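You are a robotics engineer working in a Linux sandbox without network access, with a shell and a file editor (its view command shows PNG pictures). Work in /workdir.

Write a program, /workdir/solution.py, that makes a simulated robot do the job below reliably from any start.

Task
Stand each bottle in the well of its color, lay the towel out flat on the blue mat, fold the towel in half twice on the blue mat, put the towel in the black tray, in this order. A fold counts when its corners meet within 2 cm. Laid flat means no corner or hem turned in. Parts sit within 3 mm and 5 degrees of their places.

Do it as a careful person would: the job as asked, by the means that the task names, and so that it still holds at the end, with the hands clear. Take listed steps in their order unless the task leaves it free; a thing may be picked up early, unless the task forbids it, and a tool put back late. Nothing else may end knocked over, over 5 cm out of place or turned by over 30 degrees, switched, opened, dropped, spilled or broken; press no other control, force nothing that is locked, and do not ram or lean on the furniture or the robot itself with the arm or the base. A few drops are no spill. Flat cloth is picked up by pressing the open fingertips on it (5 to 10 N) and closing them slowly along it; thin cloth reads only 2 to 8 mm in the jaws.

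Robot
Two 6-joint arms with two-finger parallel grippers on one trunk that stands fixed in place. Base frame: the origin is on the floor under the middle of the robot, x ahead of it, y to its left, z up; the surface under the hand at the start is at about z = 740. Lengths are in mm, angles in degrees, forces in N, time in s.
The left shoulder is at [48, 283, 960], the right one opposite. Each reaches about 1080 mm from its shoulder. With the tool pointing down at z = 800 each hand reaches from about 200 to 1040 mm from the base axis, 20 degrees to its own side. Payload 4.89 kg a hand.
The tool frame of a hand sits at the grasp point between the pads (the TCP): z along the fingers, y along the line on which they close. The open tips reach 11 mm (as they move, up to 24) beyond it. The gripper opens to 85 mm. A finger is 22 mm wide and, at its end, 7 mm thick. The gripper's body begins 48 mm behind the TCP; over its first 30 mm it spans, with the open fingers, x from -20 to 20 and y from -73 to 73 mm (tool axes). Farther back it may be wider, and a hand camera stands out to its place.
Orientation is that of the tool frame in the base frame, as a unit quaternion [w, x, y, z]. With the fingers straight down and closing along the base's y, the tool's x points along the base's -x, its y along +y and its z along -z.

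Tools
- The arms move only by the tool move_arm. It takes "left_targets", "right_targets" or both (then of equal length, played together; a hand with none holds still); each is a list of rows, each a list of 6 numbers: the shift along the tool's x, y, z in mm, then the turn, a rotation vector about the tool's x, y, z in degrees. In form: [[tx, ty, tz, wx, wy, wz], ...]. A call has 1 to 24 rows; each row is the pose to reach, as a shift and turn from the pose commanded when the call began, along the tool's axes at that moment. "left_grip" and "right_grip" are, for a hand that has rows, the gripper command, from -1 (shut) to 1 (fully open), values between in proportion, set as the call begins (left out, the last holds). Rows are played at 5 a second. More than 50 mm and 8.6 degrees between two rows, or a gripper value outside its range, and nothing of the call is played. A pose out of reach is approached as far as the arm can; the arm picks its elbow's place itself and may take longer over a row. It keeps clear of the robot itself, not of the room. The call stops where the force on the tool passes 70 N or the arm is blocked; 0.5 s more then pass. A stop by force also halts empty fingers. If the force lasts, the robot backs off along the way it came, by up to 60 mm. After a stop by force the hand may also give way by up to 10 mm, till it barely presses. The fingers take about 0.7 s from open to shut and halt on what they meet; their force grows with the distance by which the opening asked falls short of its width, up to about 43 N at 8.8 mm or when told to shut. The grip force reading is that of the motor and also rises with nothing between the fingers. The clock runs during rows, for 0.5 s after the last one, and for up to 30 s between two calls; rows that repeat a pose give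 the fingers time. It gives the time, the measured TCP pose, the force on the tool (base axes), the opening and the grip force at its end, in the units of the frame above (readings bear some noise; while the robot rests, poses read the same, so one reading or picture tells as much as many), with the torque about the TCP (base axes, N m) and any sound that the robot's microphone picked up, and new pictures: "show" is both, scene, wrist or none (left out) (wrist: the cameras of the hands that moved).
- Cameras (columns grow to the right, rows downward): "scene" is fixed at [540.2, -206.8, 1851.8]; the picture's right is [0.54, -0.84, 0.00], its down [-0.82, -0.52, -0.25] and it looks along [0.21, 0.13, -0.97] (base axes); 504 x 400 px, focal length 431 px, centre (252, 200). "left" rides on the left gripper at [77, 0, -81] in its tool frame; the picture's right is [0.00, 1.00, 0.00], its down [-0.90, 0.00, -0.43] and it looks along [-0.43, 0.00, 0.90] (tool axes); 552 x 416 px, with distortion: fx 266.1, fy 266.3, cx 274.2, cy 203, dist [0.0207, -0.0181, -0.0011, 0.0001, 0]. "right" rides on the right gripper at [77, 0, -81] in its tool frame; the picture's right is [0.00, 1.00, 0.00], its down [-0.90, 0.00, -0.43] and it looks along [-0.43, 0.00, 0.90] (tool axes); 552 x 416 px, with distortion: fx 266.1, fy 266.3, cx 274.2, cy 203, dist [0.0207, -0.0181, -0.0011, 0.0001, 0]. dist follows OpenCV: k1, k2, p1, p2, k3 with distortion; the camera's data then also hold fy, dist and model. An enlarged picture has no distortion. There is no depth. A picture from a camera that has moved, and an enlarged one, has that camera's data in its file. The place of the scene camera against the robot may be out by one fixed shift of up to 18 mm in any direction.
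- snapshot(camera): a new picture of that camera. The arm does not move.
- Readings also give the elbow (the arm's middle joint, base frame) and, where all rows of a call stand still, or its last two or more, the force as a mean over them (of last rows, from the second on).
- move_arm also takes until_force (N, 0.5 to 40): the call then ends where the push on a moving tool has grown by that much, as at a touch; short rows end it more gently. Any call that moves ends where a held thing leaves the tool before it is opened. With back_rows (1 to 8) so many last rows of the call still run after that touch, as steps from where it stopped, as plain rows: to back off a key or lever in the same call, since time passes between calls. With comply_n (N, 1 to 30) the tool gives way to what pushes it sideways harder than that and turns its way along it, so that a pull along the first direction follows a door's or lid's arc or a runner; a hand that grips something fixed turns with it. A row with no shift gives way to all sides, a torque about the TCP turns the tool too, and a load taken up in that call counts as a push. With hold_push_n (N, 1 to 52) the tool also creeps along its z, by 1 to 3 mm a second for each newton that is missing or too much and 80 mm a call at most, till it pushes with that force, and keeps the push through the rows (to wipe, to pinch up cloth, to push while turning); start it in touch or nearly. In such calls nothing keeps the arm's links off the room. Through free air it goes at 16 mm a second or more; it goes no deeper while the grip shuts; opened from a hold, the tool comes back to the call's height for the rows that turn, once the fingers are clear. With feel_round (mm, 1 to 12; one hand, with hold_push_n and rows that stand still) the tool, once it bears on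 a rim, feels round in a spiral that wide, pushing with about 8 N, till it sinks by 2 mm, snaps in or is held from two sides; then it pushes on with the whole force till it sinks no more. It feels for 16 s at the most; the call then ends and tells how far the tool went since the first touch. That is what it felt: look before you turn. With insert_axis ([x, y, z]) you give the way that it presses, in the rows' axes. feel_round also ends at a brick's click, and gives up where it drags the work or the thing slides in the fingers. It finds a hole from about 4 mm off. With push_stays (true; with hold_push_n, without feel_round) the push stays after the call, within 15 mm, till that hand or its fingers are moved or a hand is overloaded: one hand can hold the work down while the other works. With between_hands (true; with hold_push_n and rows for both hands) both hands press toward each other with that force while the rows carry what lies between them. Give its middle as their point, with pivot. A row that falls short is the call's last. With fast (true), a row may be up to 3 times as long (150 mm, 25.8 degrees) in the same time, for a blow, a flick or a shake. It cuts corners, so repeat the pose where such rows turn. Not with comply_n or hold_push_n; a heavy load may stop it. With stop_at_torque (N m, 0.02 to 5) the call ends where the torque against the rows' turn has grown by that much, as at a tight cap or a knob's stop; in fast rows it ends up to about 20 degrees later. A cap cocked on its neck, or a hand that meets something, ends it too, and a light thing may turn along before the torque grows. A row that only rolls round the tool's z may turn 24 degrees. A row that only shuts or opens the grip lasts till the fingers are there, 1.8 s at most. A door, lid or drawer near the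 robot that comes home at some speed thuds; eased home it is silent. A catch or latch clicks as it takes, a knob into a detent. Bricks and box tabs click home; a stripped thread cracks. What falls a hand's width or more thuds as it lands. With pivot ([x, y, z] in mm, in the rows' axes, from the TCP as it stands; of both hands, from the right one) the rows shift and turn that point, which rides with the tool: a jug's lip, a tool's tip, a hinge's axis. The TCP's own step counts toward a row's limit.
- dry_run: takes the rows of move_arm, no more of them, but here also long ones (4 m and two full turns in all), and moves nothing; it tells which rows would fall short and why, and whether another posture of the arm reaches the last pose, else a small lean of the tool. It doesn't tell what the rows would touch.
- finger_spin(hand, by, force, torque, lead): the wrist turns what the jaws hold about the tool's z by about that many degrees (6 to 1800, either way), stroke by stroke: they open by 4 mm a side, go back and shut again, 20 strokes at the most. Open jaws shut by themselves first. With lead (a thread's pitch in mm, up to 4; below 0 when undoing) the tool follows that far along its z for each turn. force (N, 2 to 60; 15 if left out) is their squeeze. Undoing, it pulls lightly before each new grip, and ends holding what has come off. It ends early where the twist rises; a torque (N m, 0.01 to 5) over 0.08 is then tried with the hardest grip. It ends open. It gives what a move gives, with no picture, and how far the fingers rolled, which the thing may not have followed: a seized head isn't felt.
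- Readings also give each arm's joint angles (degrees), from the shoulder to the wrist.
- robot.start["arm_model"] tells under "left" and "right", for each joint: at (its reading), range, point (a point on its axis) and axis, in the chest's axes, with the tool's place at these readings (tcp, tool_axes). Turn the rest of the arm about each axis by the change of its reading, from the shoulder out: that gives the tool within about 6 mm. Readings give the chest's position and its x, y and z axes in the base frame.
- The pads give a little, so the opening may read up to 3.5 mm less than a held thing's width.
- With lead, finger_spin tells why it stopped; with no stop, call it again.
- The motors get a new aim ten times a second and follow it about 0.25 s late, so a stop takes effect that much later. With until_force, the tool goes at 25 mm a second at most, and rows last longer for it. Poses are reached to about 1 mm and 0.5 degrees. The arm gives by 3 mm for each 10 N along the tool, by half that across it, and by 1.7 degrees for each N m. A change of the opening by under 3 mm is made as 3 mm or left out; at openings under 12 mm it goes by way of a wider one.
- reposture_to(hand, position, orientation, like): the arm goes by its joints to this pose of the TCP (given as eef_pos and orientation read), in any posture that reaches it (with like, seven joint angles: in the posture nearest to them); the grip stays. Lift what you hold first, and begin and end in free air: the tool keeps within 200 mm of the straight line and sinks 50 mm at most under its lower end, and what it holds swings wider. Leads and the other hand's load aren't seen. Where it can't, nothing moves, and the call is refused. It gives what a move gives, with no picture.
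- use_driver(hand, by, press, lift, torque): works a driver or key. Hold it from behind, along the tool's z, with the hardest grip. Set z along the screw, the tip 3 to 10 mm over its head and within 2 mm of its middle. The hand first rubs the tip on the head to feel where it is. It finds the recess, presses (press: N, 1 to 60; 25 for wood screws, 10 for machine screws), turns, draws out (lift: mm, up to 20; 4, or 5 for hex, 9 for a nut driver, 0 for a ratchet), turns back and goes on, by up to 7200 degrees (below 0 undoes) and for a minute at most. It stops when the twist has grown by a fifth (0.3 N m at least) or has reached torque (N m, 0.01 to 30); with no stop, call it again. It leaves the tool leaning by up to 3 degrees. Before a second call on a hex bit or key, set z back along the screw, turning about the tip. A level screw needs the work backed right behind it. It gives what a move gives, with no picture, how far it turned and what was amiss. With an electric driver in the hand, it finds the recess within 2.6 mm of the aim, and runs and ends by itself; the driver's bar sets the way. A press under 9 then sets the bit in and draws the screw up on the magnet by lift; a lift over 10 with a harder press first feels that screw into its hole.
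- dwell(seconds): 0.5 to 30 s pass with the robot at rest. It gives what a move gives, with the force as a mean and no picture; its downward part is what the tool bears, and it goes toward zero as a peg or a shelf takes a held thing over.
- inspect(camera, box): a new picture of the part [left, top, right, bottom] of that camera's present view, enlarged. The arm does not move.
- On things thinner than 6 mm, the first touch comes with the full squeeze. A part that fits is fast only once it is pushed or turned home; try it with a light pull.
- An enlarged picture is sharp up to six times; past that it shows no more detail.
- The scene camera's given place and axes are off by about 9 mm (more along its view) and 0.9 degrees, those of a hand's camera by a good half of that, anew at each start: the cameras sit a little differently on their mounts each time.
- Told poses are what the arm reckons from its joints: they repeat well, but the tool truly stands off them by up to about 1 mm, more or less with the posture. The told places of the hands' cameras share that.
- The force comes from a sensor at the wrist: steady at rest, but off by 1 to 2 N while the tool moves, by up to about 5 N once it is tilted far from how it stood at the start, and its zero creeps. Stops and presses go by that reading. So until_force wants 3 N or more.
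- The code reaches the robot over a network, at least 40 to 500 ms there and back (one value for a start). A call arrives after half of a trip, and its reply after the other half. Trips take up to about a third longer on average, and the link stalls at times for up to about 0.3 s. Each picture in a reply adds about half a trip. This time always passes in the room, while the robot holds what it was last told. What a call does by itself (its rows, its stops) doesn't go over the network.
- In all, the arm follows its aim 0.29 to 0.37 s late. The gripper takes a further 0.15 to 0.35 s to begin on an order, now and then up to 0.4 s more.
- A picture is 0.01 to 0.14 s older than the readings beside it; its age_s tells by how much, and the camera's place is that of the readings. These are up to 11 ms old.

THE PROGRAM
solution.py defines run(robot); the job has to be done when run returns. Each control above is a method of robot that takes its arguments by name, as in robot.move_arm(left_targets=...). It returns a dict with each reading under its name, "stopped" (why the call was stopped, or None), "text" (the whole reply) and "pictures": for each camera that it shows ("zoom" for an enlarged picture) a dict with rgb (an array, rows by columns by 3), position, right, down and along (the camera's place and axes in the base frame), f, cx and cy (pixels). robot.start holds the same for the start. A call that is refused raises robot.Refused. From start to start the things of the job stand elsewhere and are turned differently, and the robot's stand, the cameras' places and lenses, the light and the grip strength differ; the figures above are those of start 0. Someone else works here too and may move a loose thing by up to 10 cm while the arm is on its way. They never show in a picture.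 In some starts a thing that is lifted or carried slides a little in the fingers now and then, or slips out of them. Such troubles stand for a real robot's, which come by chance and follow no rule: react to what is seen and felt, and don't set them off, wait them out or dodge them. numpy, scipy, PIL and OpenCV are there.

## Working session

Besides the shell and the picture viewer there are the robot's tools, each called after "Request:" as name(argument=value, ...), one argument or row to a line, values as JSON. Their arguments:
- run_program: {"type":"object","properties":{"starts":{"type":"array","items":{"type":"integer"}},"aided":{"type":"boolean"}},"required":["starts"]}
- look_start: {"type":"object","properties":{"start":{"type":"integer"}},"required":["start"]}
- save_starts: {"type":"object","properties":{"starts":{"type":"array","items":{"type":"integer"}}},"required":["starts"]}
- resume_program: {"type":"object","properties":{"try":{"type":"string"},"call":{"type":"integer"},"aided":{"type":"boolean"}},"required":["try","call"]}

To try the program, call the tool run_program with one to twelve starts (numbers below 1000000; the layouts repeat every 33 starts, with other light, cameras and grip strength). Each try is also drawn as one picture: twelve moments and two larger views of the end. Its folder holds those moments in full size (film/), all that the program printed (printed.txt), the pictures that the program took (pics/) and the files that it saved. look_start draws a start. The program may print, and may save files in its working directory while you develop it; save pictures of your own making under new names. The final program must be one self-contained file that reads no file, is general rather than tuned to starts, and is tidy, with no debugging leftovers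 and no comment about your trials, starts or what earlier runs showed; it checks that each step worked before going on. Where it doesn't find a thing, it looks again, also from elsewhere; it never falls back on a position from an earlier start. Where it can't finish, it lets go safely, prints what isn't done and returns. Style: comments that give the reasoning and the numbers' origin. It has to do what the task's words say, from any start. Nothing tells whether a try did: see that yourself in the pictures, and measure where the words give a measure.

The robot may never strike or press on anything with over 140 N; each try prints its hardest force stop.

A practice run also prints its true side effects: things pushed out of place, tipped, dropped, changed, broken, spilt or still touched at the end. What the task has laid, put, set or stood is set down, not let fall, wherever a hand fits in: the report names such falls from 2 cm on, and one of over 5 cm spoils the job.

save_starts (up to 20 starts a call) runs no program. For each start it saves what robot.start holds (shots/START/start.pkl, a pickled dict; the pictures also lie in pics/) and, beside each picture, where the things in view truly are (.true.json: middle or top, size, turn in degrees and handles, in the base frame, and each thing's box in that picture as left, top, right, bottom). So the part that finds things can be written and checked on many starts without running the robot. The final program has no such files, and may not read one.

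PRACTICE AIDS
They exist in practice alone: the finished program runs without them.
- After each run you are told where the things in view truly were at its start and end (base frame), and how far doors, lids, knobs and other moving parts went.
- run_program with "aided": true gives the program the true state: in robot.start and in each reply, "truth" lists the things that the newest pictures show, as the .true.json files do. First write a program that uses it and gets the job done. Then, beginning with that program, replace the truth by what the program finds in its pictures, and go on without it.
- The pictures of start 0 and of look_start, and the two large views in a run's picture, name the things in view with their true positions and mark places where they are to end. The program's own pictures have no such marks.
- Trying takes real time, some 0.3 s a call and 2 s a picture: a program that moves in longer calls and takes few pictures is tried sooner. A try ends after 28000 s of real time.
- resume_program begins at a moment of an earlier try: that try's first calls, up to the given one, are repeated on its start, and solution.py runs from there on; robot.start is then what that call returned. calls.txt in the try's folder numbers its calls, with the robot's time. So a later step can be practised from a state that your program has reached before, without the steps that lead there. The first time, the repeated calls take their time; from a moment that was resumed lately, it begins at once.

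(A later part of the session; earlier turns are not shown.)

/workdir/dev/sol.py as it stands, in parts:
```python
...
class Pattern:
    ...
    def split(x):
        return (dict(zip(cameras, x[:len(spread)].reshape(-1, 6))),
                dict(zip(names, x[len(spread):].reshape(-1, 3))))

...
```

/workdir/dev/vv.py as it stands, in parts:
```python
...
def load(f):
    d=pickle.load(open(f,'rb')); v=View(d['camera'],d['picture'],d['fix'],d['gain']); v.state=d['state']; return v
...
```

Request:
run_program(
  starts=[44,45,46,47,48,50,51,52,66,70,73,74],
)

```text
start 44: the program ran to its end; ended at 736 s after 272 calls; force stops 0; side effects: none; picture: runs/093_start44/film.png
truly, at the start (base frame, mm): color wheel caddy middle [702.0, -361.0, 758.0], turned 177.0 degrees; white squeeze bottle middle [962.0, -4.0, 798.0], turned 103.0 degrees; red squeeze bottle middle [921.0, -77.0, 798.0], turned 145.0 degrees; orange squeeze bottle middle [737.0, -36.0, 798.0], turned -82.0 degrees; yellow squeeze bottle middle [744.0, -187.0, 798.0], turned -107.0 degrees; green squeeze bottle middle [833.0, 16.0, 798.0], turned 41.0 degrees; blue squeeze bottle middle [846.0, 98.0, 798.0], turned -76.0 degrees; purple squeeze bottle middle [665.0, -50.0, 798.0], turned -145.0 degrees; towel middle [840.0, 364.0, 763.0], its own corners [[789.0, 339.0, 741.0], [916.0, 265.0, 760.0], [915.0, 353.0, 753.0], [754.0, 469.0, 742.0]], 25% lying open; blue mat top [815.0, -15.0, 742.0], turned -90.0 degrees; linen tray top [925.0, -419.0, 744.0], turned -87.0 degrees
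truly, at the end (base frame, mm): color wheel caddy middle [703.0, -361.0, 758.0], turned 177.0 degrees; white squeeze bottle middle [704.0, -361.0, 804.0], turned 104.0 degrees; red squeeze bottle middle [673.0, -407.0, 804.0], turned -140.0 degrees; orange squeeze bottle middle [647.0, -358.0, 804.0], turned -74.0 degrees; yellow squeeze bottle middle [677.0, -311.0, 804.0], turned -137.0 degrees; green squeeze bottle middle [732.0, -314.0, 804.0], turned 17.0 degrees; blue squeeze bottle middle [758.0, -363.0, 804.0], turned 104.0 degrees; purple squeeze bottle middle [727.0, -410.0, 804.0], turned 175.0 degrees; towel middle [933.0, -421.0, 753.0], its own corners [[858.0, -340.0, 745.0], [859.0, -338.0, 759.0], [856.0, -337.0, 748.0], [858.0, -338.0, 747.0]], 23% lying open; blue mat top [815.0, -15.0, 742.0], turned -90.0 degrees; linen tray top [925.0, -419.0, 744.0], turned -87.0 degrees
All done.

start 45: the program ran to its end; ended at 630 s after 208 calls; force stops 0; side effects: none; picture: runs/093_start45/film.png
truly, at the start (base frame, mm): color wheel caddy middle [693.0, -364.0, 758.0], turned 13.0 degrees; white squeeze bottle middle [786.0, 2.0, 798.0], turned 166.0 degrees; red squeeze bottle middle [925.0, 39.0, 798.0], turned 22.0 degrees; orange squeeze bottle middle [830.0, -162.0, 798.0], turned 179.0 degrees; yellow squeeze bottle middle [913.0, -148.0, 798.0], turned 59.0 degrees; green squeeze bottle middle [679.0, 35.0, 798.0], turned 78.0 degrees; blue squeeze bottle middle [773.0, -81.0, 798.0], turned 124.0 degrees; purple squeeze bottle middle [910.0, -52.0, 798.0], turned -178.0 degrees; towel middle [826.0, 359.0, 760.0], its own corners [[809.0, 337.0, 753.0], [912.0, 256.0, 758.0], [873.0, 362.0, 758.0], [728.0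, 466.0, 741.0]], 27% lying open; blue mat top [815.0, -15.0, 742.0], turned -90.0 degrees; linen tray top [925.0, -398.0, 744.0], turned -96.0 degrees
truly, at the end (base frame, mm): color wheel caddy middle [693.0, -364.0, 758.0], turned 13.0 degrees; white squeeze bottle middle [693.0, -363.0, 804.0], turned 166.0 degrees; red squeeze bottle middle [708.0, -312.0, 804.0], turned 92.0 degrees; orange squeeze bottle middle [747.0, -352.0, 804.0], turned -161.0 degrees; yellow squeeze bottle middle [731.0, -404.0, 804.0], turned 59.0 degrees; green squeeze bottle middle [679.0, -417.0, 804.0], turned 71.0 degrees; blue squeeze bottle middle [640.0, -378.0, 804.0], turned 134.0 degrees; purple squeeze bottle middle [655.0, -324.0, 804.0], turned 147.0 degrees; towel middle [939.0, -406.0, 749.0], its own corners [[886.0, -300.0, 748.0], [886.0, -300.0, 749.0], [887.0, -300.0, 752.0], [892.0, -299.0, 747.0]], 26% lying open; blue mat top [815.0, -15.0, 742.0], turned -90.0 degrees; linen tray top [925.0, -398.0, 744.0], turned -96.0 degrees
All done.

start 46: the program ran to its end; ended at 1099 s after 391 calls; force stops 0; side effects: none; picture: runs/093_start46/film.png
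truly, at the start (base frame, mm): color wheel caddy middle [715.0, -364.0, 758.0], turned -87.0 degrees; white squeeze bottle middle [792.0, 119.0, 798.0], turned 56.0 degrees; red squeeze bottle middle [926.0, -163.0, 798.0], turned -82.0 degrees; orange squeeze bottle middle [667.0, -130.0, 798.0], turned 169.0 degrees; yellow squeeze bottle middle [863.0, -182.0, 798.0], turned 123.0 degrees; green squeeze bottle middle [731.0, -86.0, 798.0], turned -28.0 degrees; blue squeeze bottle middle [804.0, -134.0, 798.0], turned 7.0 degrees; purple squeeze bottle middle [816.0, -29.0, 798.0], turned -48.0 degrees; towel middle [821.0, 361.0, 760.0], its own corners [[782.0, 351.0, 741.0], [885.0, 255.0, 755.0], [876.0, 363.0, 761.0], [720.0, 483.0, 741.0]], 29% lying open; blue mat top [815.0, -15.0, 742.0], turned -90.0 degrees; linen tray top [949.0, -397.0, 744.0], turned -96.0 degrees; black tray middle [949.0, -397.0, 752.0], turned -96.0 degrees
truly, at the end (base frame, mm): color wheel caddy middle [715.0, -364.0, 758.0], turned -87.0 degrees; white squeeze bottle middle [714.0, -364.0, 804.0], turned 56.0 degrees; red squeeze bottle middle [763.0, -389.0, 804.0], turned 95.0 degrees; orange squeeze bottle middle [718.0, -418.0, 804.0], turned 125.0 degrees; yellow squeeze bottle middle [669.0, -394.0, 804.0], turned 123.0 degrees; green squeeze bottle middle [665.0, -338.0, 804.0], turned -12.0 degrees; blue squeeze bottle middle [711.0, -308.0, 804.0], turned -51.0 degrees; purple squeeze bottle middle [761.0, -334.0, 804.0], turned -15.0 degrees; towel middle [959.0, -399.0, 748.0], its own corners [[917.0, -293.0, 757.0], [913.0, -292.0, 749.0], [910.0, -292.0, 751.0], [912.0, -294.0, 753.0]], 26% lying open; blue mat top [815.0, -15.0, 742.0], turned -90.0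 degrees; linen tray top [949.0, -397.0, 744.0], turned -96.0 degrees
All done.

start 47: the program ran to its end; ended at 554 s after 205 calls; force stops 0; side effects: none; picture: runs/093_start47/film.png
truly, at the start (base frame, mm): color wheel caddy middle [689.0, -474.0, 758.0], turned -166.0 degrees; white squeeze bottle middle [723.0, -126.0, 798.0], turned 82.0 degrees; red squeeze bottle middle [816.0, -82.0, 798.0], turned 84.0 degrees; orange squeeze bottle middle [903.0, -241.0, 798.0], turned 149.0 degrees; yellow squeeze bottle middle [656.0, -122.0, 798.0], turned -30.0 degrees; green squeeze bottle middle [851.0, 34.0, 798.0], turned -95.0 degrees; blue squeeze bottle middle [921.0, -143.0, 798.0], turned -15.0 degrees; purple squeeze bottle middle [831.0, -209.0, 798.0], turned -106.0 degrees; towel middle [795.0, 295.0, 759.0], its own corners [[750.0, 248.0, 741.0], [902.0, 270.0, 744.0], [862.0, 337.0, 757.0], [661.0, 341.0, 741.0]], 27% lying open; blue mat top [815.0, -65.0, 742.0], turned -90.0 degrees; linen tray top [920.0, -434.0, 744.0], turned -87.0 degrees
truly, at the end (base frame, mm): color wheel caddy middle [689.0, -474.0, 758.0], turned -166.0 degrees; white squeeze bottle middle [689.0, -474.0, 804.0], turned 82.0 degrees; red squeeze bottle middle [674.0, -525.0, 804.0], turned 9.0 degrees; orange squeeze bottle middle [636.0, -487.0, 804.0], turned 179.0 degrees; yellow squeeze bottle middle [652.0, -434.0, 804.0], turned -44.0 degrees; green squeeze bottle middle [703.0, -421.0, 804.0], turned -86.0 degrees; blue squeeze bottle middle [742.0, -460.0, 804.0], turned -155.0 degrees; purple squeeze bottle middle [727.0, -513.0, 804.0], turned -121.0 degrees; towel middle [931.0, -439.0, 748.0], its own corners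 [[868.0, -343.0, 752.0], [872.0, -337.0, 745.0], [867.0, -339.0, 746.0], [863.0, -341.0, 751.0]], 26% lying open; blue mat top [815.0, -65.0, 742.0], turned -90.0 degrees; linen tray top [920.0, -434.0, 744.0], turned -87.0 degrees
All done.

start 48: the program ran to its end; ended at 1893 s after 786 calls; force stops 0; side effects: none; picture: runs/093_start48/film.png
truly, at the start (base frame, mm): color wheel caddy middle [689.0, -491.0, 758.0], turned -17.0 degrees; white squeeze bottle middle [935.0, 58.0, 798.0], turned -138.0 degrees; red squeeze bottle middle [748.0, -98.0, 798.0], turned 79.0 degrees; orange squeeze bottle middle [776.0, -244.0, 798.0], turned 31.0 degrees; yellow squeeze bottle middle [937.0, -70.0, 798.0], turned -105.0 degrees; green squeeze bottle middle [755.0, -33.0, 798.0], turned 124.0 degrees; blue squeeze bottle middle [841.0, -158.0, 798.0], turned 6.0 degrees; purple squeeze bottle middle [704.0, -219.0, 798.0], turned -121.0 degrees; towel middle [793.0, 231.0, 761.0], its own corners [[757.0, 220.0, 741.0], [837.0, 129.0, 758.0], [813.0, 228.0, 781.0], [686.0, 361.0, 741.0]], 27% lying open; blue mat top [815.0, -115.0, 742.0], turned -90.0 degrees; linen tray top [929.0, -516.0, 744.0], turned -98.0 degrees
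truly, at the end (base frame, mm): color wheel caddy middle [689.0, -491.0, 758.0], turned -17.0 degrees; white squeeze bottle middle [689.0, -492.0, 804.0], turned -138.0 degrees; red squeeze bottle middle [729.0, -453.0, 804.0], turned 109.0 degrees; orange squeeze bottle middle [742.0, -507.0, 804.0], turned 32.0 degrees; yellow squeeze bottle middle [702.0, -545.0, 804.0], turned -160.0 degrees; green squeeze bottle middle [649.0, -529.0, 804.0], turned 148.0 degrees; blue squeeze bottle middle [636.0, -475.0, 804.0], turned 6.0 degrees; purple squeeze bottle middle [677.0, -438.0, 804.0], turned -166.0 degrees; towel middle [937.0, -514.0, 748.0], its own corners [[891.0, -406.0, 746.0], [890.0, -404.0, 748.0], [895.0, -413.0, 756.0], [894.0, -406.0, 745.0]], 26% lying open; blue mat top [815.0, -115.0, 742.0], turned -90.0 degrees; linen tray top [929.0, -516.0, 744.0], turned -98.0 degrees
All done.

start 50: the program ran to its end; ended at 871 s after 342 calls; force stops 0; side effects: none; picture: runs/093_start50/film.png
truly, at the start (base frame, mm): color wheel caddy middle [695.0, -392.0, 758.0], turned -23.0 degrees; white squeeze bottle middle [915.0, -127.0, 798.0], turned 56.0 degrees; red squeeze bottle middle [843.0, -162.0, 798.0], turned 163.0 degrees; orange squeeze bottle middle [738.0, -174.0, 798.0], turned -5.0 degrees; yellow squeeze bottle middle [726.0, -99.0, 798.0], turned 71.0 degrees; green squeeze bottle middle [708.0, 15.0, 798.0], turned -91.0 degrees; blue squeeze bottle middle [845.0, -31.0, 798.0], turned -145.0 degrees; purple squeeze bottle middle [912.0, 8.0, 798.0], turned 52.0 degrees; towel middle [866.0, 349.0, 761.0], its own corners [[833.0, 316.0, 751.0], [944.0, 248.0, 758.0], [915.0, 345.0, 758.0],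 [773.0, 458.0, 741.0]], 27% lying open; blue mat top [815.0, -15.0, 742.0], turned -90.0 degrees; linen tray top [950.0, -397.0, 744.0], turned -89.0 degrees
truly, at the end (base frame, mm): color wheel caddy middle [695.0, -392.0, 758.0], turned -23.0 degrees; white squeeze bottle middle [695.0, -392.0, 804.0], turned 56.0 degrees; red squeeze bottle middle [739.0, -360.0, 804.0], turned -152.0 degrees; orange squeeze bottle middle [745.0, -413.0, 804.0], turned -5.0 degrees; yellow squeeze bottle middle [701.0, -446.0, 804.0], turned 86.0 degrees; green squeeze bottle middle [650.0, -426.0, 804.0], turned -76.0 degrees; blue squeeze bottle middle [644.0, -371.0, 804.0], turned -145.0 degrees; purple squeeze bottle middle [689.0, -338.0, 804.0], turned 2.0 degrees; towel middle [961.0, -402.0, 748.0], its own corners [[902.0, -298.0, 746.0], [903.0, -299.0, 748.0], [905.0, -303.0, 750.0], [907.0, -299.0, 745.0]], 26% lying open; blue mat top [815.0, -15.0, 742.0], turned -90.0 degrees; linen tray top [950.0, -397.0, 744.0], turned -89.0 degrees
All done.

start 51: the program ran to its end; ended at 953 s after 340 calls; force stops 0; side effects: none; picture: runs/093_start51/film.png
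truly, at the start (base frame, mm): color wheel caddy middle [682.0, -268.0, 758.0], turned -85.0 degrees; white squeeze bottle middle [747.0, 177.0, 798.0], turned -100.0 degrees; red squeeze bottle middle [765.0, -109.0, 798.0], turned 121.0 degrees; orange squeeze bottle middle [954.0, 92.0, 798.0], turned -2.0 degrees; yellow squeeze bottle middle [788.0, -33.0, 798.0], turned 102.0 degrees; green squeeze bottle middle [891.0, 210.0, 798.0], turned -88.0 degrees; blue squeeze bottle middle [675.0, 37.0, 798.0], turned 89.0 degrees; purple squeeze bottle middle [743.0, 109.0, 798.0], turned -56.0 degrees; towel middle [853.0, 465.0, 760.0], its own corners [[814.0, 443.0, 741.0], [929.0, 367.0, 748.0], [933.0, 464.0, 763.0], [804.0, 564.0, 741.0]], 28% lying open; blue mat top [815.0, 85.0, 742.0], turned -90.0 degrees; linen tray top [937.0, -294.0, 744.0], turned -97.0 degrees
truly, at the end (base frame, mm): color wheel caddy middle [682.0, -268.0, 758.0], turned -85.0 degrees; white squeeze bottle middle [682.0, -268.0, 804.0], turned -100.0 degrees; red squeeze bottle middle [731.0, -291.0, 804.0], turned 121.0 degrees; orange squeeze bottle middle [687.0, -323.0, 804.0], turned -71.0 degrees; yellow squeeze bottle middle [637.0, -300.0, 804.0], turned 102.0 degrees; green squeeze bottle middle [632.0, -245.0, 804.0], turned -83.0 degrees; blue squeeze bottle middle [677.0, -213.0, 804.0], turned -8.0 degrees; purple squeeze bottle middle [726.0, -238.0, 804.0], turned -28.0 degrees; towel middle [947.0, -305.0, 753.0], its own corners [[881.0, -210.0, 748.0], [886.0, -212.0, 746.0], [889.0, -210.0, 745.0], [875.0, -221.0, 757.0]], 22% lying open; blue mat top [815.0, 85.0, 742.0], turned -90.0 degrees; linen tray top [937.0, -294.0, 744.0], turned -97.0 degrees
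All done.

start 52: the program ran to its end; ended at 807 s after 291 calls; force stops 0; side effects: none; picture: runs/093_start52/film.png
truly, at the start (base frame, mm): color wheel caddy middle [705.0, -307.0, 758.0], turned -74.0 degrees; white squeeze bottle middle [918.0, -87.0, 798.0], turned -140.0 degrees; red squeeze bottle middle [850.0, 42.0, 798.0], turned -138.0 degrees; orange squeeze bottle middle [732.0, -39.0, 798.0], turned -175.0 degrees; yellow squeeze bottle middle [747.0, 73.0, 798.0], turned 115.0 degrees; green squeeze bottle middle [852.0, -63.0, 798.0], turned 176.0 degrees; blue squeeze bottle middle [721.0, 137.0, 798.0], turned 103.0 degrees; purple squeeze bottle middle [923.0, 118.0, 798.0], turned -42.0 degrees; towel middle [880.0, 448.0, 760.0], its own corners [[848.0, 442.0, 741.0], [930.0, 346.0, 756.0], [942.0, 442.0, 768.0], [789.0, 550.0, 742.0]], 25% lying open; blue mat top [815.0, 85.0, 742.0], turned -90.0 degrees; linen tray top [931.0, -310.0, 744.0], turned -89.0 degrees
truly, at the end (base frame, mm): color wheel caddy middle [705.0, -307.0, 758.0], turned -74.0 degrees; white squeeze bottle middle [705.0, -307.0, 804.0], turned -142.0 degrees; red squeeze bottle middle [757.0, -321.0, 804.0], turned 45.0 degrees; orange squeeze bottle middle [719.0, -360.0, 804.0], turned 135.0 degrees; yellow squeeze bottle middle [667.0, -346.0, 804.0], turned 114.0 degrees; green squeeze bottle middle [651.0, -293.0, 804.0], turned 141.0 degrees; blue squeeze bottle middle [689.0, -254.0, 804.0], turned 38.0 degrees; purple squeeze bottle middle [744.0, -268.0, 804.0], turned 3.0 degrees; towel middle [942.0, -315.0, 749.0], its own corners [[880.0, -214.0, 750.0], [888.0, -208.0, 747.0], [889.0, -212.0, 745.0], [892.0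, -213.0, 750.0]], 26% lying open; blue mat top [815.0, 85.0, 742.0], turned -90.0 degrees; linen tray top [931.0, -310.0, 744.0], turned -89.0 degrees
All done.

start 66: the program ran to its end; ended at 853 s after 323 calls; force stops 0; side effects: none; picture: runs/093_start66/film.png
truly, at the start (base frame, mm): color wheel caddy middle [679.0, -420.0, 758.0], turned 174.0 degrees; white squeeze bottle middle [763.0, 25.0, 798.0], turned 161.0 degrees; red squeeze bottle middle [891.0, -103.0, 798.0], turned -124.0 degrees; orange squeeze bottle middle [690.0, -121.0, 798.0], turned 110.0 degrees; yellow squeeze bottle middle [929.0, 96.0, 798.0], turned 71.0 degrees; green squeeze bottle middle [799.0, 85.0, 798.0], turned 108.0 degrees; blue squeeze bottle middle [785.0, -202.0, 798.0], turned -51.0 degrees; purple squeeze bottle middle [769.0, -78.0, 798.0], turned 33.0 degrees; towel middle [829.0, 377.0, 761.0], its own corners [[791.0, 335.0, 741.0], [929.0, 346.0, 754.0], [869.0, 404.0, 753.0], [686.0, 426.0, 741.0]], 27% lying open; blue mat top [815.0, -15.0, 742.0], turned -90.0 degrees; linen tray top [910.0, -429.0, 744.0], turned -101.0 degrees; black tray middle [910.0, -429.0, 752.0], turned -101.0 degrees
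truly, at the end (base frame, mm): color wheel caddy middle [679.0, -420.0, 758.0], turned 174.0 degrees; white squeeze bottle middle [679.0, -420.0, 804.0], turned 161.0 degrees; red squeeze bottle middle [647.0, -465.0, 804.0], turned -59.0 degrees; orange squeeze bottle middle [625.0, -414.0, 804.0], turned 110.0 degrees; yellow squeeze bottle middle [657.0, -370.0, 804.0], turned -29.0 degrees; green squeeze bottle middle [712.0, -375.0, 804.0], turned 134.0 degrees; blue squeeze bottle middle [734.0, -427.0, 804.0], turned -51.0 degrees; purple squeeze bottle middle [702.0, -471.0, 804.0], turned -12.0 degrees; towel middle [921.0, -442.0, 749.0], its own corners [[884.0, -333.0, 745.0], [878.0, -338.0, 757.0], [876.0, -334.0, 757.0], [876.0, -334.0, 755.0]], 26% lying open; blue mat top [815.0, -15.0, 742.0], turned -90.0 degrees; linen tray top [910.0, -429.0, 744.0], turned -101.0 degrees
All done.

start 70: the program ran to its end; ended at 687 s after 234 calls; force stops 0; side effects: none; picture: runs/093_start70/film.png
truly, at the start (base frame, mm): color wheel caddy middle [693.0, -436.0, 758.0], turned 88.0 degrees; white squeeze bottle middle [701.0, -139.0, 798.0], turned 84.0 degrees; red squeeze bottle middle [766.0, 0.0, 798.0], turned -154.0 degrees; orange squeeze bottle middle [904.0, 131.0, 798.0], turned 166.0 degrees; yellow squeeze bottle middle [815.0, -135.0, 798.0], turned 47.0 degrees; green squeeze bottle middle [756.0, 160.0, 798.0], turned 78.0 degrees; blue squeeze bottle middle [678.0, 102.0, 798.0], turned -140.0 degrees; purple squeeze bottle middle [701.0, -197.0, 798.0], turned 146.0 degrees; towel middle [806.0, 361.0, 760.0], its own corners [[756.0, 321.0, 741.0], [879.0, 249.0, 758.0], [842.0, 353.0, 770.0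], [731.0, 487.0, 741.0]], 28% lying open; blue mat top [815.0, -15.0, 742.0], turned -90.0 degrees; linen tray top [954.0, -403.0, 744.0], turned -85.0 degrees
truly, at the end (base frame, mm): color wheel caddy middle [693.0, -436.0, 758.0], turned 88.0 degrees; white squeeze bottle middle [693.0, -436.0, 804.0], turned 84.0 degrees; red squeeze bottle middle [647.0, -407.0, 804.0], turned -164.0 degrees; orange squeeze bottle middle [695.0, -382.0, 804.0], turned -144.0 degrees; yellow squeeze bottle middle [742.0, -409.0, 804.0], turned 47.0 degrees; green squeeze bottle middle [740.0, -464.0, 804.0], turned -13.0 degrees; blue squeeze bottle middle [693.0, -491.0, 804.0], turned -65.0 degrees; purple squeeze bottle middle [645.0, -462.0, 804.0], turned -179.0 degrees; towel middle [965.0, -411.0, 749.0], its own corners [[896.0, -318.0, 755.0], [903.0, -311.0, 745.0], [899.0, -314.0, 746.0], [892.0, -316.0, 748.0]], 26% lying open; blue mat top [815.0, -15.0, 742.0], turned -90.0 degrees; linen tray top [954.0, -403.0, 744.0], turned -85.0 degrees
All done.

start 73: the program ran to its end; ended at 534 s after 197 calls; force stops 0; side effects: none; picture: runs/093_start73/film.png
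truly, at the start (base frame, mm): color wheel caddy middle [698.0, -274.0, 758.0], turned 5.0 degrees; white squeeze bottle middle [829.0, -21.0, 798.0], turned -14.0 degrees; red squeeze bottle middle [792.0, 219.0, 798.0], turned -25.0 degrees; orange squeeze bottle middle [881.0, 89.0, 798.0], turned -19.0 degrees; yellow squeeze bottle middle [742.0, -77.0, 798.0], turned 162.0 degrees; green squeeze bottle middle [715.0, 33.0, 798.0], turned -51.0 degrees; blue squeeze bottle middle [897.0, -123.0, 798.0], turned -82.0 degrees; purple squeeze bottle middle [898.0, 180.0, 798.0], turned 145.0 degrees; towel middle [839.0, 439.0, 760.0], its own corners [[813.0, 428.0, 741.0], [897.0, 342.0, 753.0], [871.0, 454.0, 755.0], [743.0, 556.0, 741.0]], 27% lying open; blue mat top [815.0, 35.0, 742.0], turned -90.0 degrees; linen tray top [928.0, -374.0, 744.0], turned -80.0 degrees; black tray middle [928.0, -374.0, 752.0], turned -80.0 degrees
truly, at the end (base frame, mm): color wheel caddy middle [698.0, -274.0, 758.0], turned 5.0 degrees; white squeeze bottle middle [698.0, -274.0, 804.0], turned -14.0 degrees; red squeeze bottle middle [721.0, -224.0, 804.0], turned 25.0 degrees; orange squeeze bottle middle [752.0, -269.0, 804.0], turned -4.0 degrees; yellow squeeze bottle middle [730.0, -319.0, 804.0], turned 127.0 degrees; green squeeze bottle middle [674.0, -324.0, 804.0], turned -76.0 degrees; blue squeeze bottle middle [644.0, -278.0, 804.0], turned -72.0 degrees; purple squeeze bottle middle [666.0, -229.0, 804.0], turned 96.0 degrees; towel middle [939.0, -384.0, 748.0], its own corners [[864.0, -292.0, 747.0], [864.0, -293.0, 749.0], [871.0, -294.0, 751.0], [867.0, -294.0, 745.0]], 26% lying open; blue mat top [815.0, 35.0, 742.0], turned -90.0 degrees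; linen tray top [928.0, -374.0, 744.0], turned -80.0 degrees
All done.

start 74: the program ran to its end; ended at 566 s after 205 calls; force stops 0; side effects: none; picture: runs/093_start74/film.png
truly, at the start (base frame, mm): color wheel caddy middle [691.0, -313.0, 758.0], turned 72.0 degrees; white squeeze bottle middle [777.0, 51.0, 798.0], turned -9.0 degrees; red squeeze bottle middle [745.0, -79.0, 798.0], turned 143.0 degrees; orange squeeze bottle middle [740.0, -11.0, 798.0], turned -87.0 degrees; yellow squeeze bottle middle [810.0, -14.0, 798.0], turned 105.0 degrees; green squeeze bottle middle [704.0, 158.0, 798.0], turned 130.0 degrees; blue squeeze bottle middle [938.0, -6.0, 798.0], turned -38.0 degrees; purple squeeze bottle middle [859.0, -101.0, 798.0], turned 75.0 degrees; towel middle [764.0, 382.0, 762.0], its own corners [[719.0, 348.0, 741.0], [842.0, 291.0, 761.0], [876.0, 458.0, 741.0], [688.0, 482.0, 741.0]], 27% lying open; blue mat top [815.0, 35.0, 742.0], turned -90.0 degrees; linen tray top [944.0, -333.0, 744.0], turned -88.0 degrees; black tray middle [944.0, -333.0, 752.0], turned -88.0 degrees
truly, at the end (base frame, mm): color wheel caddy middle [691.0, -313.0, 758.0], turned 72.0 degrees; white squeeze bottle middle [691.0, -312.0, 804.0], turned -4.0 degrees; red squeeze bottle middle [653.0, -273.0, 804.0], turned 118.0 degrees; orange squeeze bottle middle [706.0, -261.0, 804.0], turned -37.0 degrees; yellow squeeze bottle middle [744.0, -302.0, 804.0], turned 105.0 degrees; green squeeze bottle middle [728.0, -354.0, 804.0], turned 115.0 degrees; blue squeeze bottle middle [674.0, -365.0, 804.0], turned 42.0 degrees; purple squeeze bottle middle [637.0, -325.0, 804.0], turned 93.0 degrees; towel middle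 [956.0, -341.0, 748.0], its own corners [[894.0, -241.0, 746.0], [891.0, -244.0, 751.0], [894.0, -248.0, 754.0], [898.0, -239.0, 746.0]], 26% lying open; blue mat top [815.0, 35.0, 742.0], turned -90.0 degrees; linen tray top [944.0, -333.0, 744.0], turned -88.0 degrees
All done.
```

View /workdir/runs/093_start51/film.png

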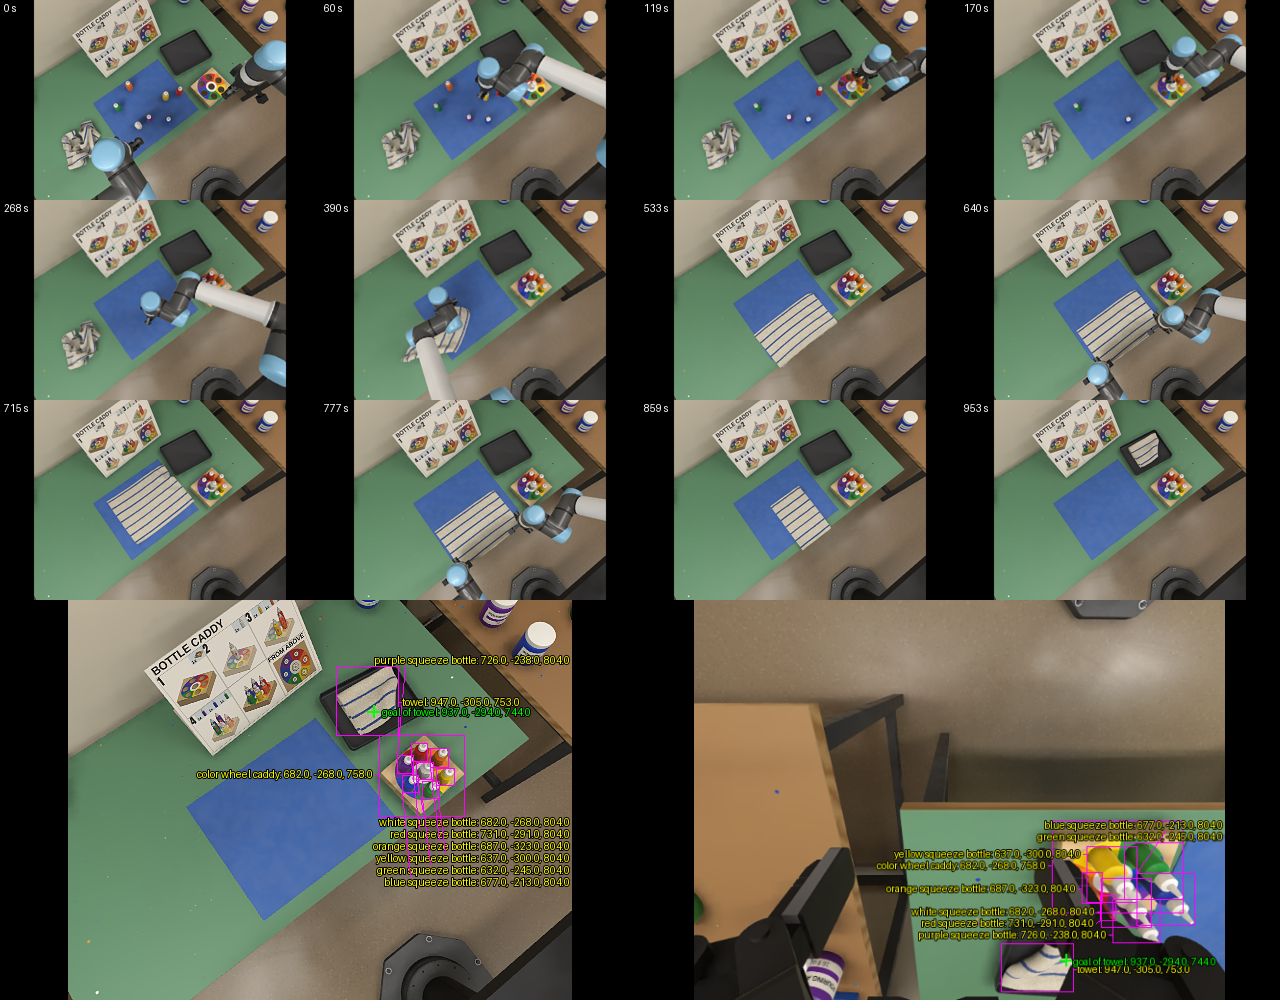

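View /workdir/runs/093_start44/film.png

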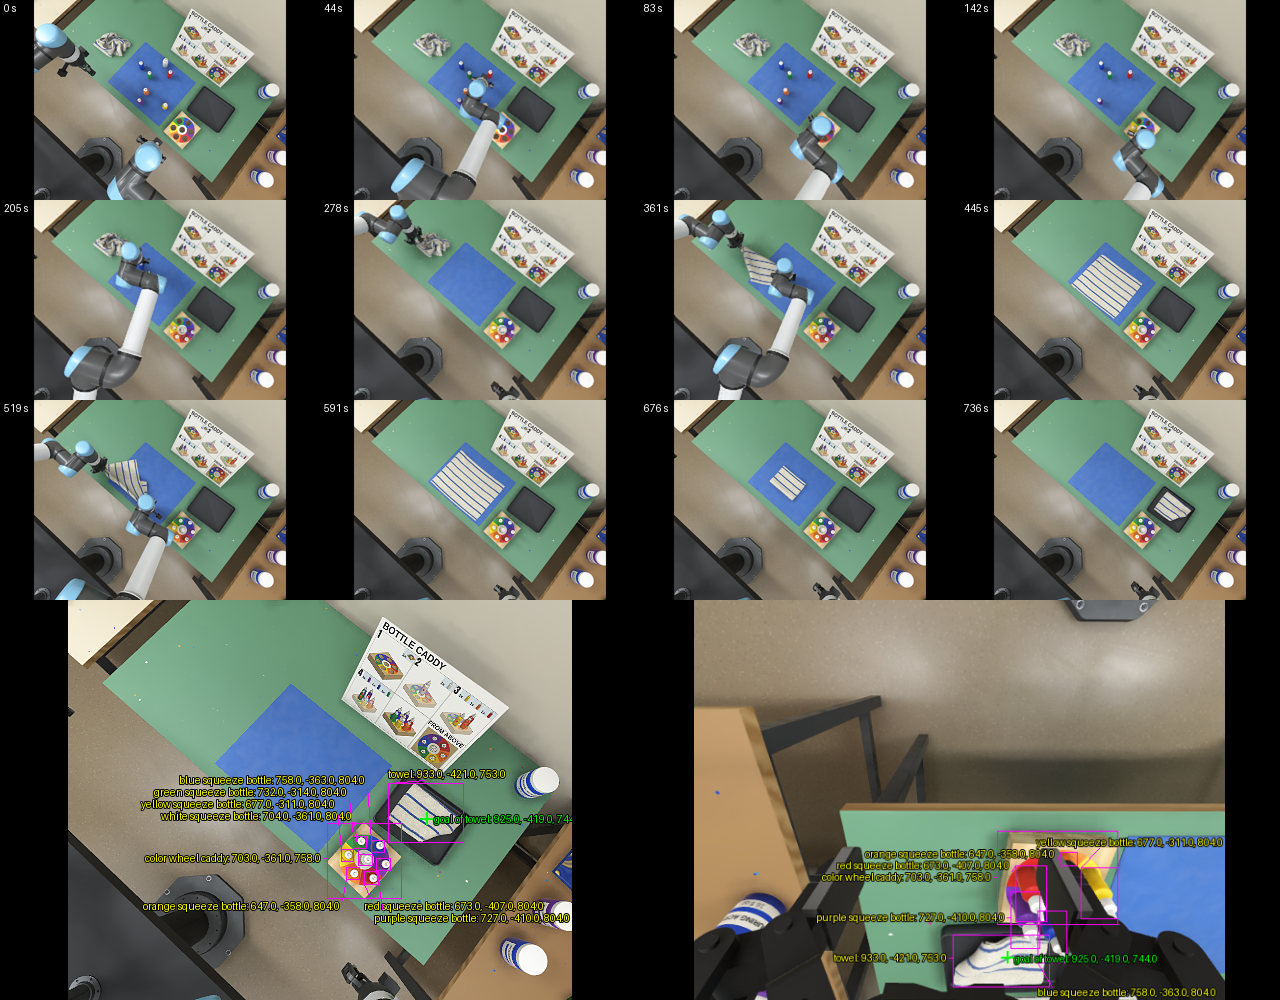

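```bash
cd /workdir/runs; ls 093_start51/pics | tail -8; head -c 1500 093_start51/calls.txt; echo; for d in 093_start*; do echo "$d: $(grep -c -i 'left the tool' $d/calls.txt) $(grep -c -i 'thud' $d/calls.txt) $(cat $d/printed.txt)"; done
```

```text
362_right.json
362_right.png
372_scene.json
372_scene.png
377_right.json
377_right.png
378_right.json
378_right.png
1 3.4 s move_arm
2 9.7 s move_arm
3 14.4 s move_arm
4 19.2 s move_arm
5 24.0 s move_arm
6 30.5 s move_arm
7 35.1 s move_arm
8 37.7 s move_arm
9 39.6 s move_arm
10 44.6 s move_arm
11 46.3 s move_arm
12 47.7 s move_arm
13 51.6 s move_arm
14 53.5 s move_arm
15 55.9 s move_arm
16 59.8 s move_arm
17 62.4 s move_arm
18 64.3 s move_arm
19 68.6 s move_arm
20 70.7 s move_arm
21 74.5 s move_arm
22 76.0 s move_arm
23 78.4 s move_arm
24 83.3 s move_arm
25 85.9 s move_arm
26 87.7 s move_arm
27 91.5 s move_arm
28 93.4 s move_arm
29 95.7 s move_arm
30 97.2 s move_arm
31 99.5 s move_arm
32 103.2 s move_arm
33 105.8 s move_arm
34 107.6 s move_arm
35 112.2 s move_arm
36 114.0 s move_arm
37 115.3 s move_arm
38 119.1 s move_arm
39 120.7 s move_arm
40 123.0 s move_arm
41 127.3 s move_arm
42 129.9 s move_arm
43 131.6 s move_arm
44 135.4 s move_arm
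45 137.6 s move_arm
46 138.9 s move_arm
47 142.7 s move_arm
48 144.3 s move_arm
49 146.6 s move_arm
50 151.6 s move_arm
51 154.1 s move_arm
52 155.9 s move_arm
53 160.3 s move_arm
54 162.4 s move_arm
55 166.1 s move_arm
56 167.6 s move_arm
57 170.0 s move_arm
58 174.4 s move_arm
59 177.0 s move_arm
60 178.3 s move_arm
61 179.8 s move_arm
62 183.3 s move_arm
63 187.2 s move_arm
64 191.1 s move_arm
65 191.6 s inspect
66 196.1 s move_arm
67 199.2 s move_arm
68 202.6 s move_arm
69 207.7 s move_arm
70 211.6 s move_arm
71 214.2 s move_arm
72 215.9 s move_arm
73 220.3 s move_arm
74 222.1 s move_arm
75 226.0 s move_arm
76 228.0 s move_arm
77 230.3 s move_arm
78 
093_start44: 0 0 All done.
093_start45: 0 0 All done.
093_start46: 0 0 All done.
093_start47: 0 0 All done.
093_start48: 0 0 All done.
093_start50: 0 0 All done.
093_start51: 0 0 All done.
093_start52: 0 0 All done.
093_start66: 0 0 All done.
093_start70: 0 0 All done.
093_start73: 0 0 All done.
093_start74: 0 0 All done.
```

```bash
cd /workdir/runs; cat > /workdir/dev/last.py <<'EOF'
import sys,glob,cv2,numpy as np
ims=[]
for d in sorted(glob.glob(f'/workdir/runs/{sys.argv[1]}_start*')):
    f=sorted(glob.glob(d+'/pics/*_right.png'),key=lambda p:int(p.split('/')[-1].split('_')[0]))[-1]
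    im=cv2.resize(cv2.imread(f),None,fx=0.7,fy=0.7,interpolation=cv2.INTER_AREA)
    cv2.putText(im,d.split('/')[-1],(3,14),0,0.5,(0,255,255),1); ims.append(im)
while len(ims)%4: ims.append(np.zeros_like(ims[0]))
cv2.imwrite('/workdir/pics/m.png',np.vstack([np.hstack(ims[i:i+4]) for i in range(0,len(ims),4)]))
EOF
python3 /workdir/dev/last.py 093
```

```text
(no output)
```

View /workdir/pics/m.png

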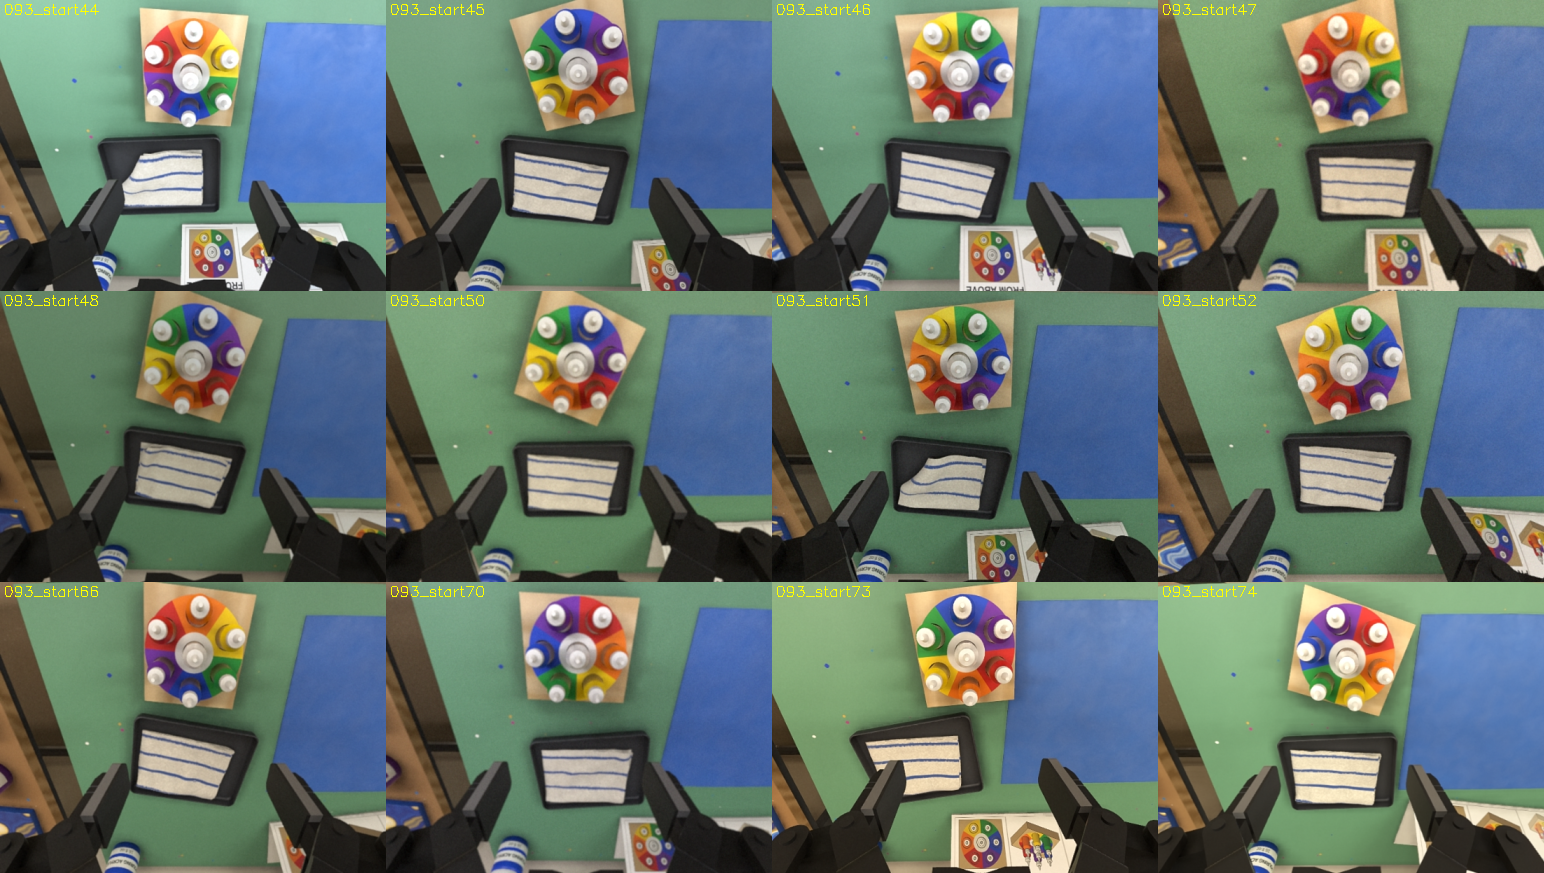

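```bash
cd /workdir/runs; cat > /workdir/dev/turned.py <<'EOF'
import sys,glob,cv2,json,numpy as np
ims=[]
for d in sorted(glob.glob(f'/workdir/runs/{sys.argv[1]}_start*')):
    f=sorted(glob.glob(d+'/pics/*_scene.png'),key=lambda p:int(p.split('/')[-1].split('_')[0]))[-1]
    im=cv2.imread(f); j=json.load(open(d+'/pics/000_scene.json'))
    g=lambda k:np.array(j[k],float)
    # top view: x up, y left
    xs=np.arange(1060,560,-1.5); ys=np.arange(200,-440,-1.5)
    P=np.stack([*np.meshgrid(xs,ys,indexing='ij'),np.full((len(xs),len(ys)),745.)],-1)-g('position')
    z=P@g('along'); u=j['cx']+j['f']*(P@g('right'))/z; v=j['cy']+j['f']*(P@g('down'))/z
    im=cv2.remap(im,u.astype('f4'),v.astype('f4'),cv2.INTER_CUBIC)
    cv2.putText(im,d.split('/')[-1]+' '+f.split('/')[-1][:3],(3,14),0,0.5,(0,255,255),1); ims.append(im)
while len(ims)%4: ims.append(np.zeros_like(ims[0]))
cv2.imwrite('/workdir/pics/m.png',np.vstack([np.hstack(ims[i:i+4]) for i in range(0,len(ims),4)]))
EOF
cat 093_start44/pics/000_scene.json; python3 /workdir/dev/turned.py 093; tail -22 093_start44/calls.txt; tail -22 093_start51/calls.txt
```

```text
{"position": [595.6, -241.9, 1849.8], "right": [0.6619, -0.7496, 0.0], "down": [-0.7381, -0.6518, -0.1743], "along": [0.1307, 0.1154, -0.9847], "f": 345.4, "cx": 252.0, "cy": 200.0, "age_s": 0.082}251 676.0 s inspect
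252 676.4 s snapshot
253 682.0 s move_arm
254 684.2 s move_arm
255 685.9 s move_arm
256 687.6 s move_arm
257 688.8 s move_arm
258 690.1 s move_arm
259 692.0 s move_arm
260 693.5 s move_arm
261 699.2 s move_arm
262 705.0 s move_arm
263 707.9 s move_arm
264 708.1 s snapshot
265 714.0 s move_arm
266 719.6 s move_arm
267 721.5 s move_arm
268 722.9 s move_arm
269 724.8 s move_arm
270 729.2 s move_arm
271 732.3 s move_arm
272 735.5 s move_arm
319 892.7 s move_arm
320 893.0 s snapshot
321 893.8 s inspect
322 894.3 s snapshot
323 900.2 s move_arm
324 902.5 s move_arm
325 904.3 s move_arm
326 906.2 s move_arm
327 907.6 s move_arm
328 909.5 s move_arm
329 911.0 s move_arm
330 916.8 s move_arm
331 922.7 s move_arm
332 925.8 s move_arm
333 926.1 s snapshot
334 932.2 s move_arm
335 937.5 s move_arm
336 939.1 s move_arm
337 941.0 s move_arm
338 945.9 s move_arm
339 949.2 s move_arm
340 952.7 s move_arm
```

View /workdir/pics/m.png

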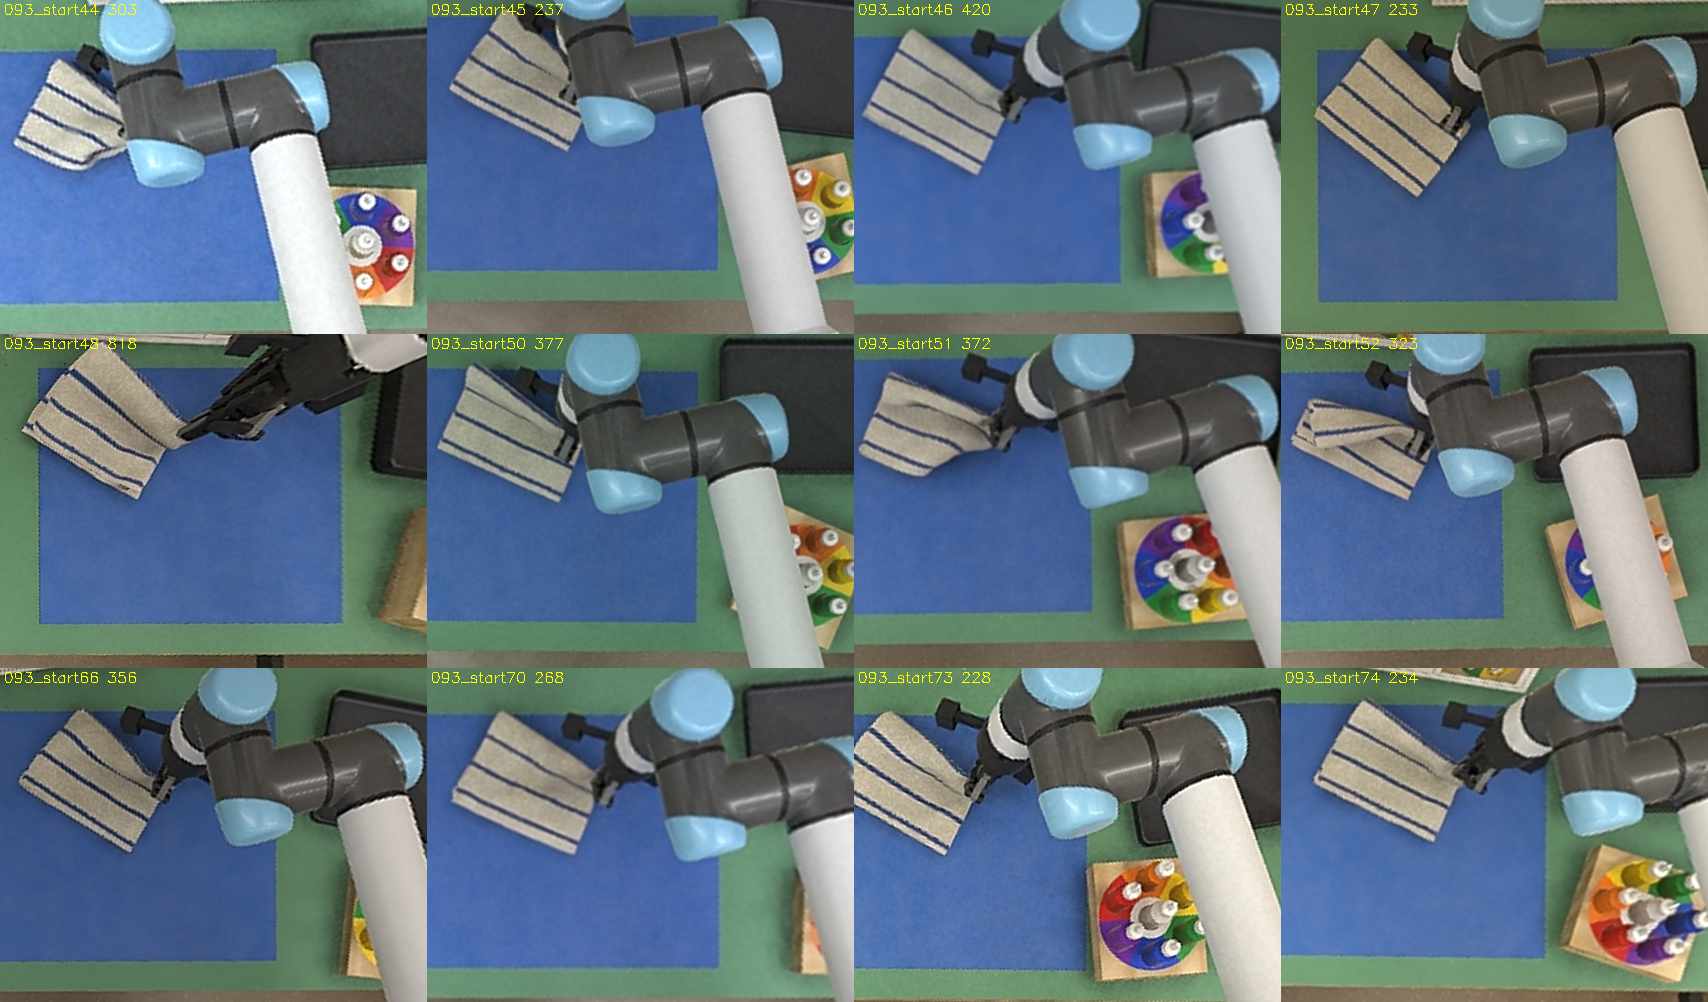

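```bash
cd /workdir/dev; nproc; cat xp.py; ls r_*.py; cat r_tray.py 2>/dev/null; cat r_all.py; grep -h "^inside" ../runs/09[02]_start*/log.txt | wc -l; for d in ../runs/08[6-9]_start* ../runs/09[02]_start*; do a=$(grep -B1 "^inside" $d/log.txt 2>/dev/null| grep -o "area [0-9.]*" | tr '\n' ' '); [ -n "$a" ] && echo -n "${d##*/} $a; "; done
```

```text
2
# helpers for experiments (appended after the dev build)
def resume(robot, folder, calls=0):
    robot = Spy(robot); _CALLS[0] = calls
    d = _pickle.load(open(f"/workdir/runs/{folder}/bench.pkl", "rb"))
    robot.start.setdefault("arm_model", d["arm_model"])
    body = Body(robot); bench = Bench(body)
    body.fixes = d["fixes"]; bench.poses = d["poses"]; bench.bottles = {c: Bottle(*b) for c, b in d["bottles"].items()}
    bench.near_edge = d.get("near_edge", bench.poses["mat"][0] - 208)
    dump_bench(bench)
    return body, bench

P = lambda *p: np.array(p, float)
import os
def claim(n):
    for k in range(n):
        try:
            os.close(os.open(f"/workdir/dev/claims/{k}", os.O_CREAT | os.O_EXCL)); return k
        except FileExistsError: pass
    return 0

def true_corners():
    return np.array([t for t in _TRUTH[0] if t["name"] == "towel"][0]["own_corners"], float)

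def snap(body, hand, note=""):
    v = body._view(hand, body.robot.snapshot(camera=hand)["pictures"][hand]); tlog(note, f"v{v.number}"); return v
r_all.py
r_bottles.py
r_drop.py
r_f1.py
r_fold2.py
r_land.py
r_pin.py
r_tray_cross.py
_run = run
def run(robot):
    MAX_STEPS[0] = 30
    LIMIT[0] = 3600
    try: _run(robot)
    except DevStop: print("dev stop")
    except GiveUp as e: print("gave up", e)
21
089_start10 area 0.263 ; 089_start12 area 0.269 ; 089_start17 area 0.272 ; 089_start19 area 0.268 ; 089_start3 area 0.267 ; 089_start33 area 0.270 ; 089_start40 area 0.266 ; 089_start41 area 0.274 ; 089_start49 area 0.277 ; 089_start5 area 0.263 ; 089_start9 area 0.263 ; 090_start20 area 0.265 ; 090_start22 area 0.268 ; 090_start23 area 0.270 ; 090_start24 area 0.274 ; 090_start25 area 0.275 ; 090_start26 area 0.268 ; 090_start27 area 0.269 ; 090_start29 area 0.268 ; 090_start30 area 0.257 ; 090_start31 area 0.275 ; 092_start21 area 0.269 ; 092_start28 area 0.271 ; 092_start32 area 0.272 ; 092_start34 area 0.271 ; 092_start35 area 0.276 ; 092_start36 area 0.271 ; 092_start38 area 0.272 ; 092_start39 area 0.272 ; 092_start42 area 0.270 ; 092_start43 area 0.270 ; 092_start63 area 0.270 ; 
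```

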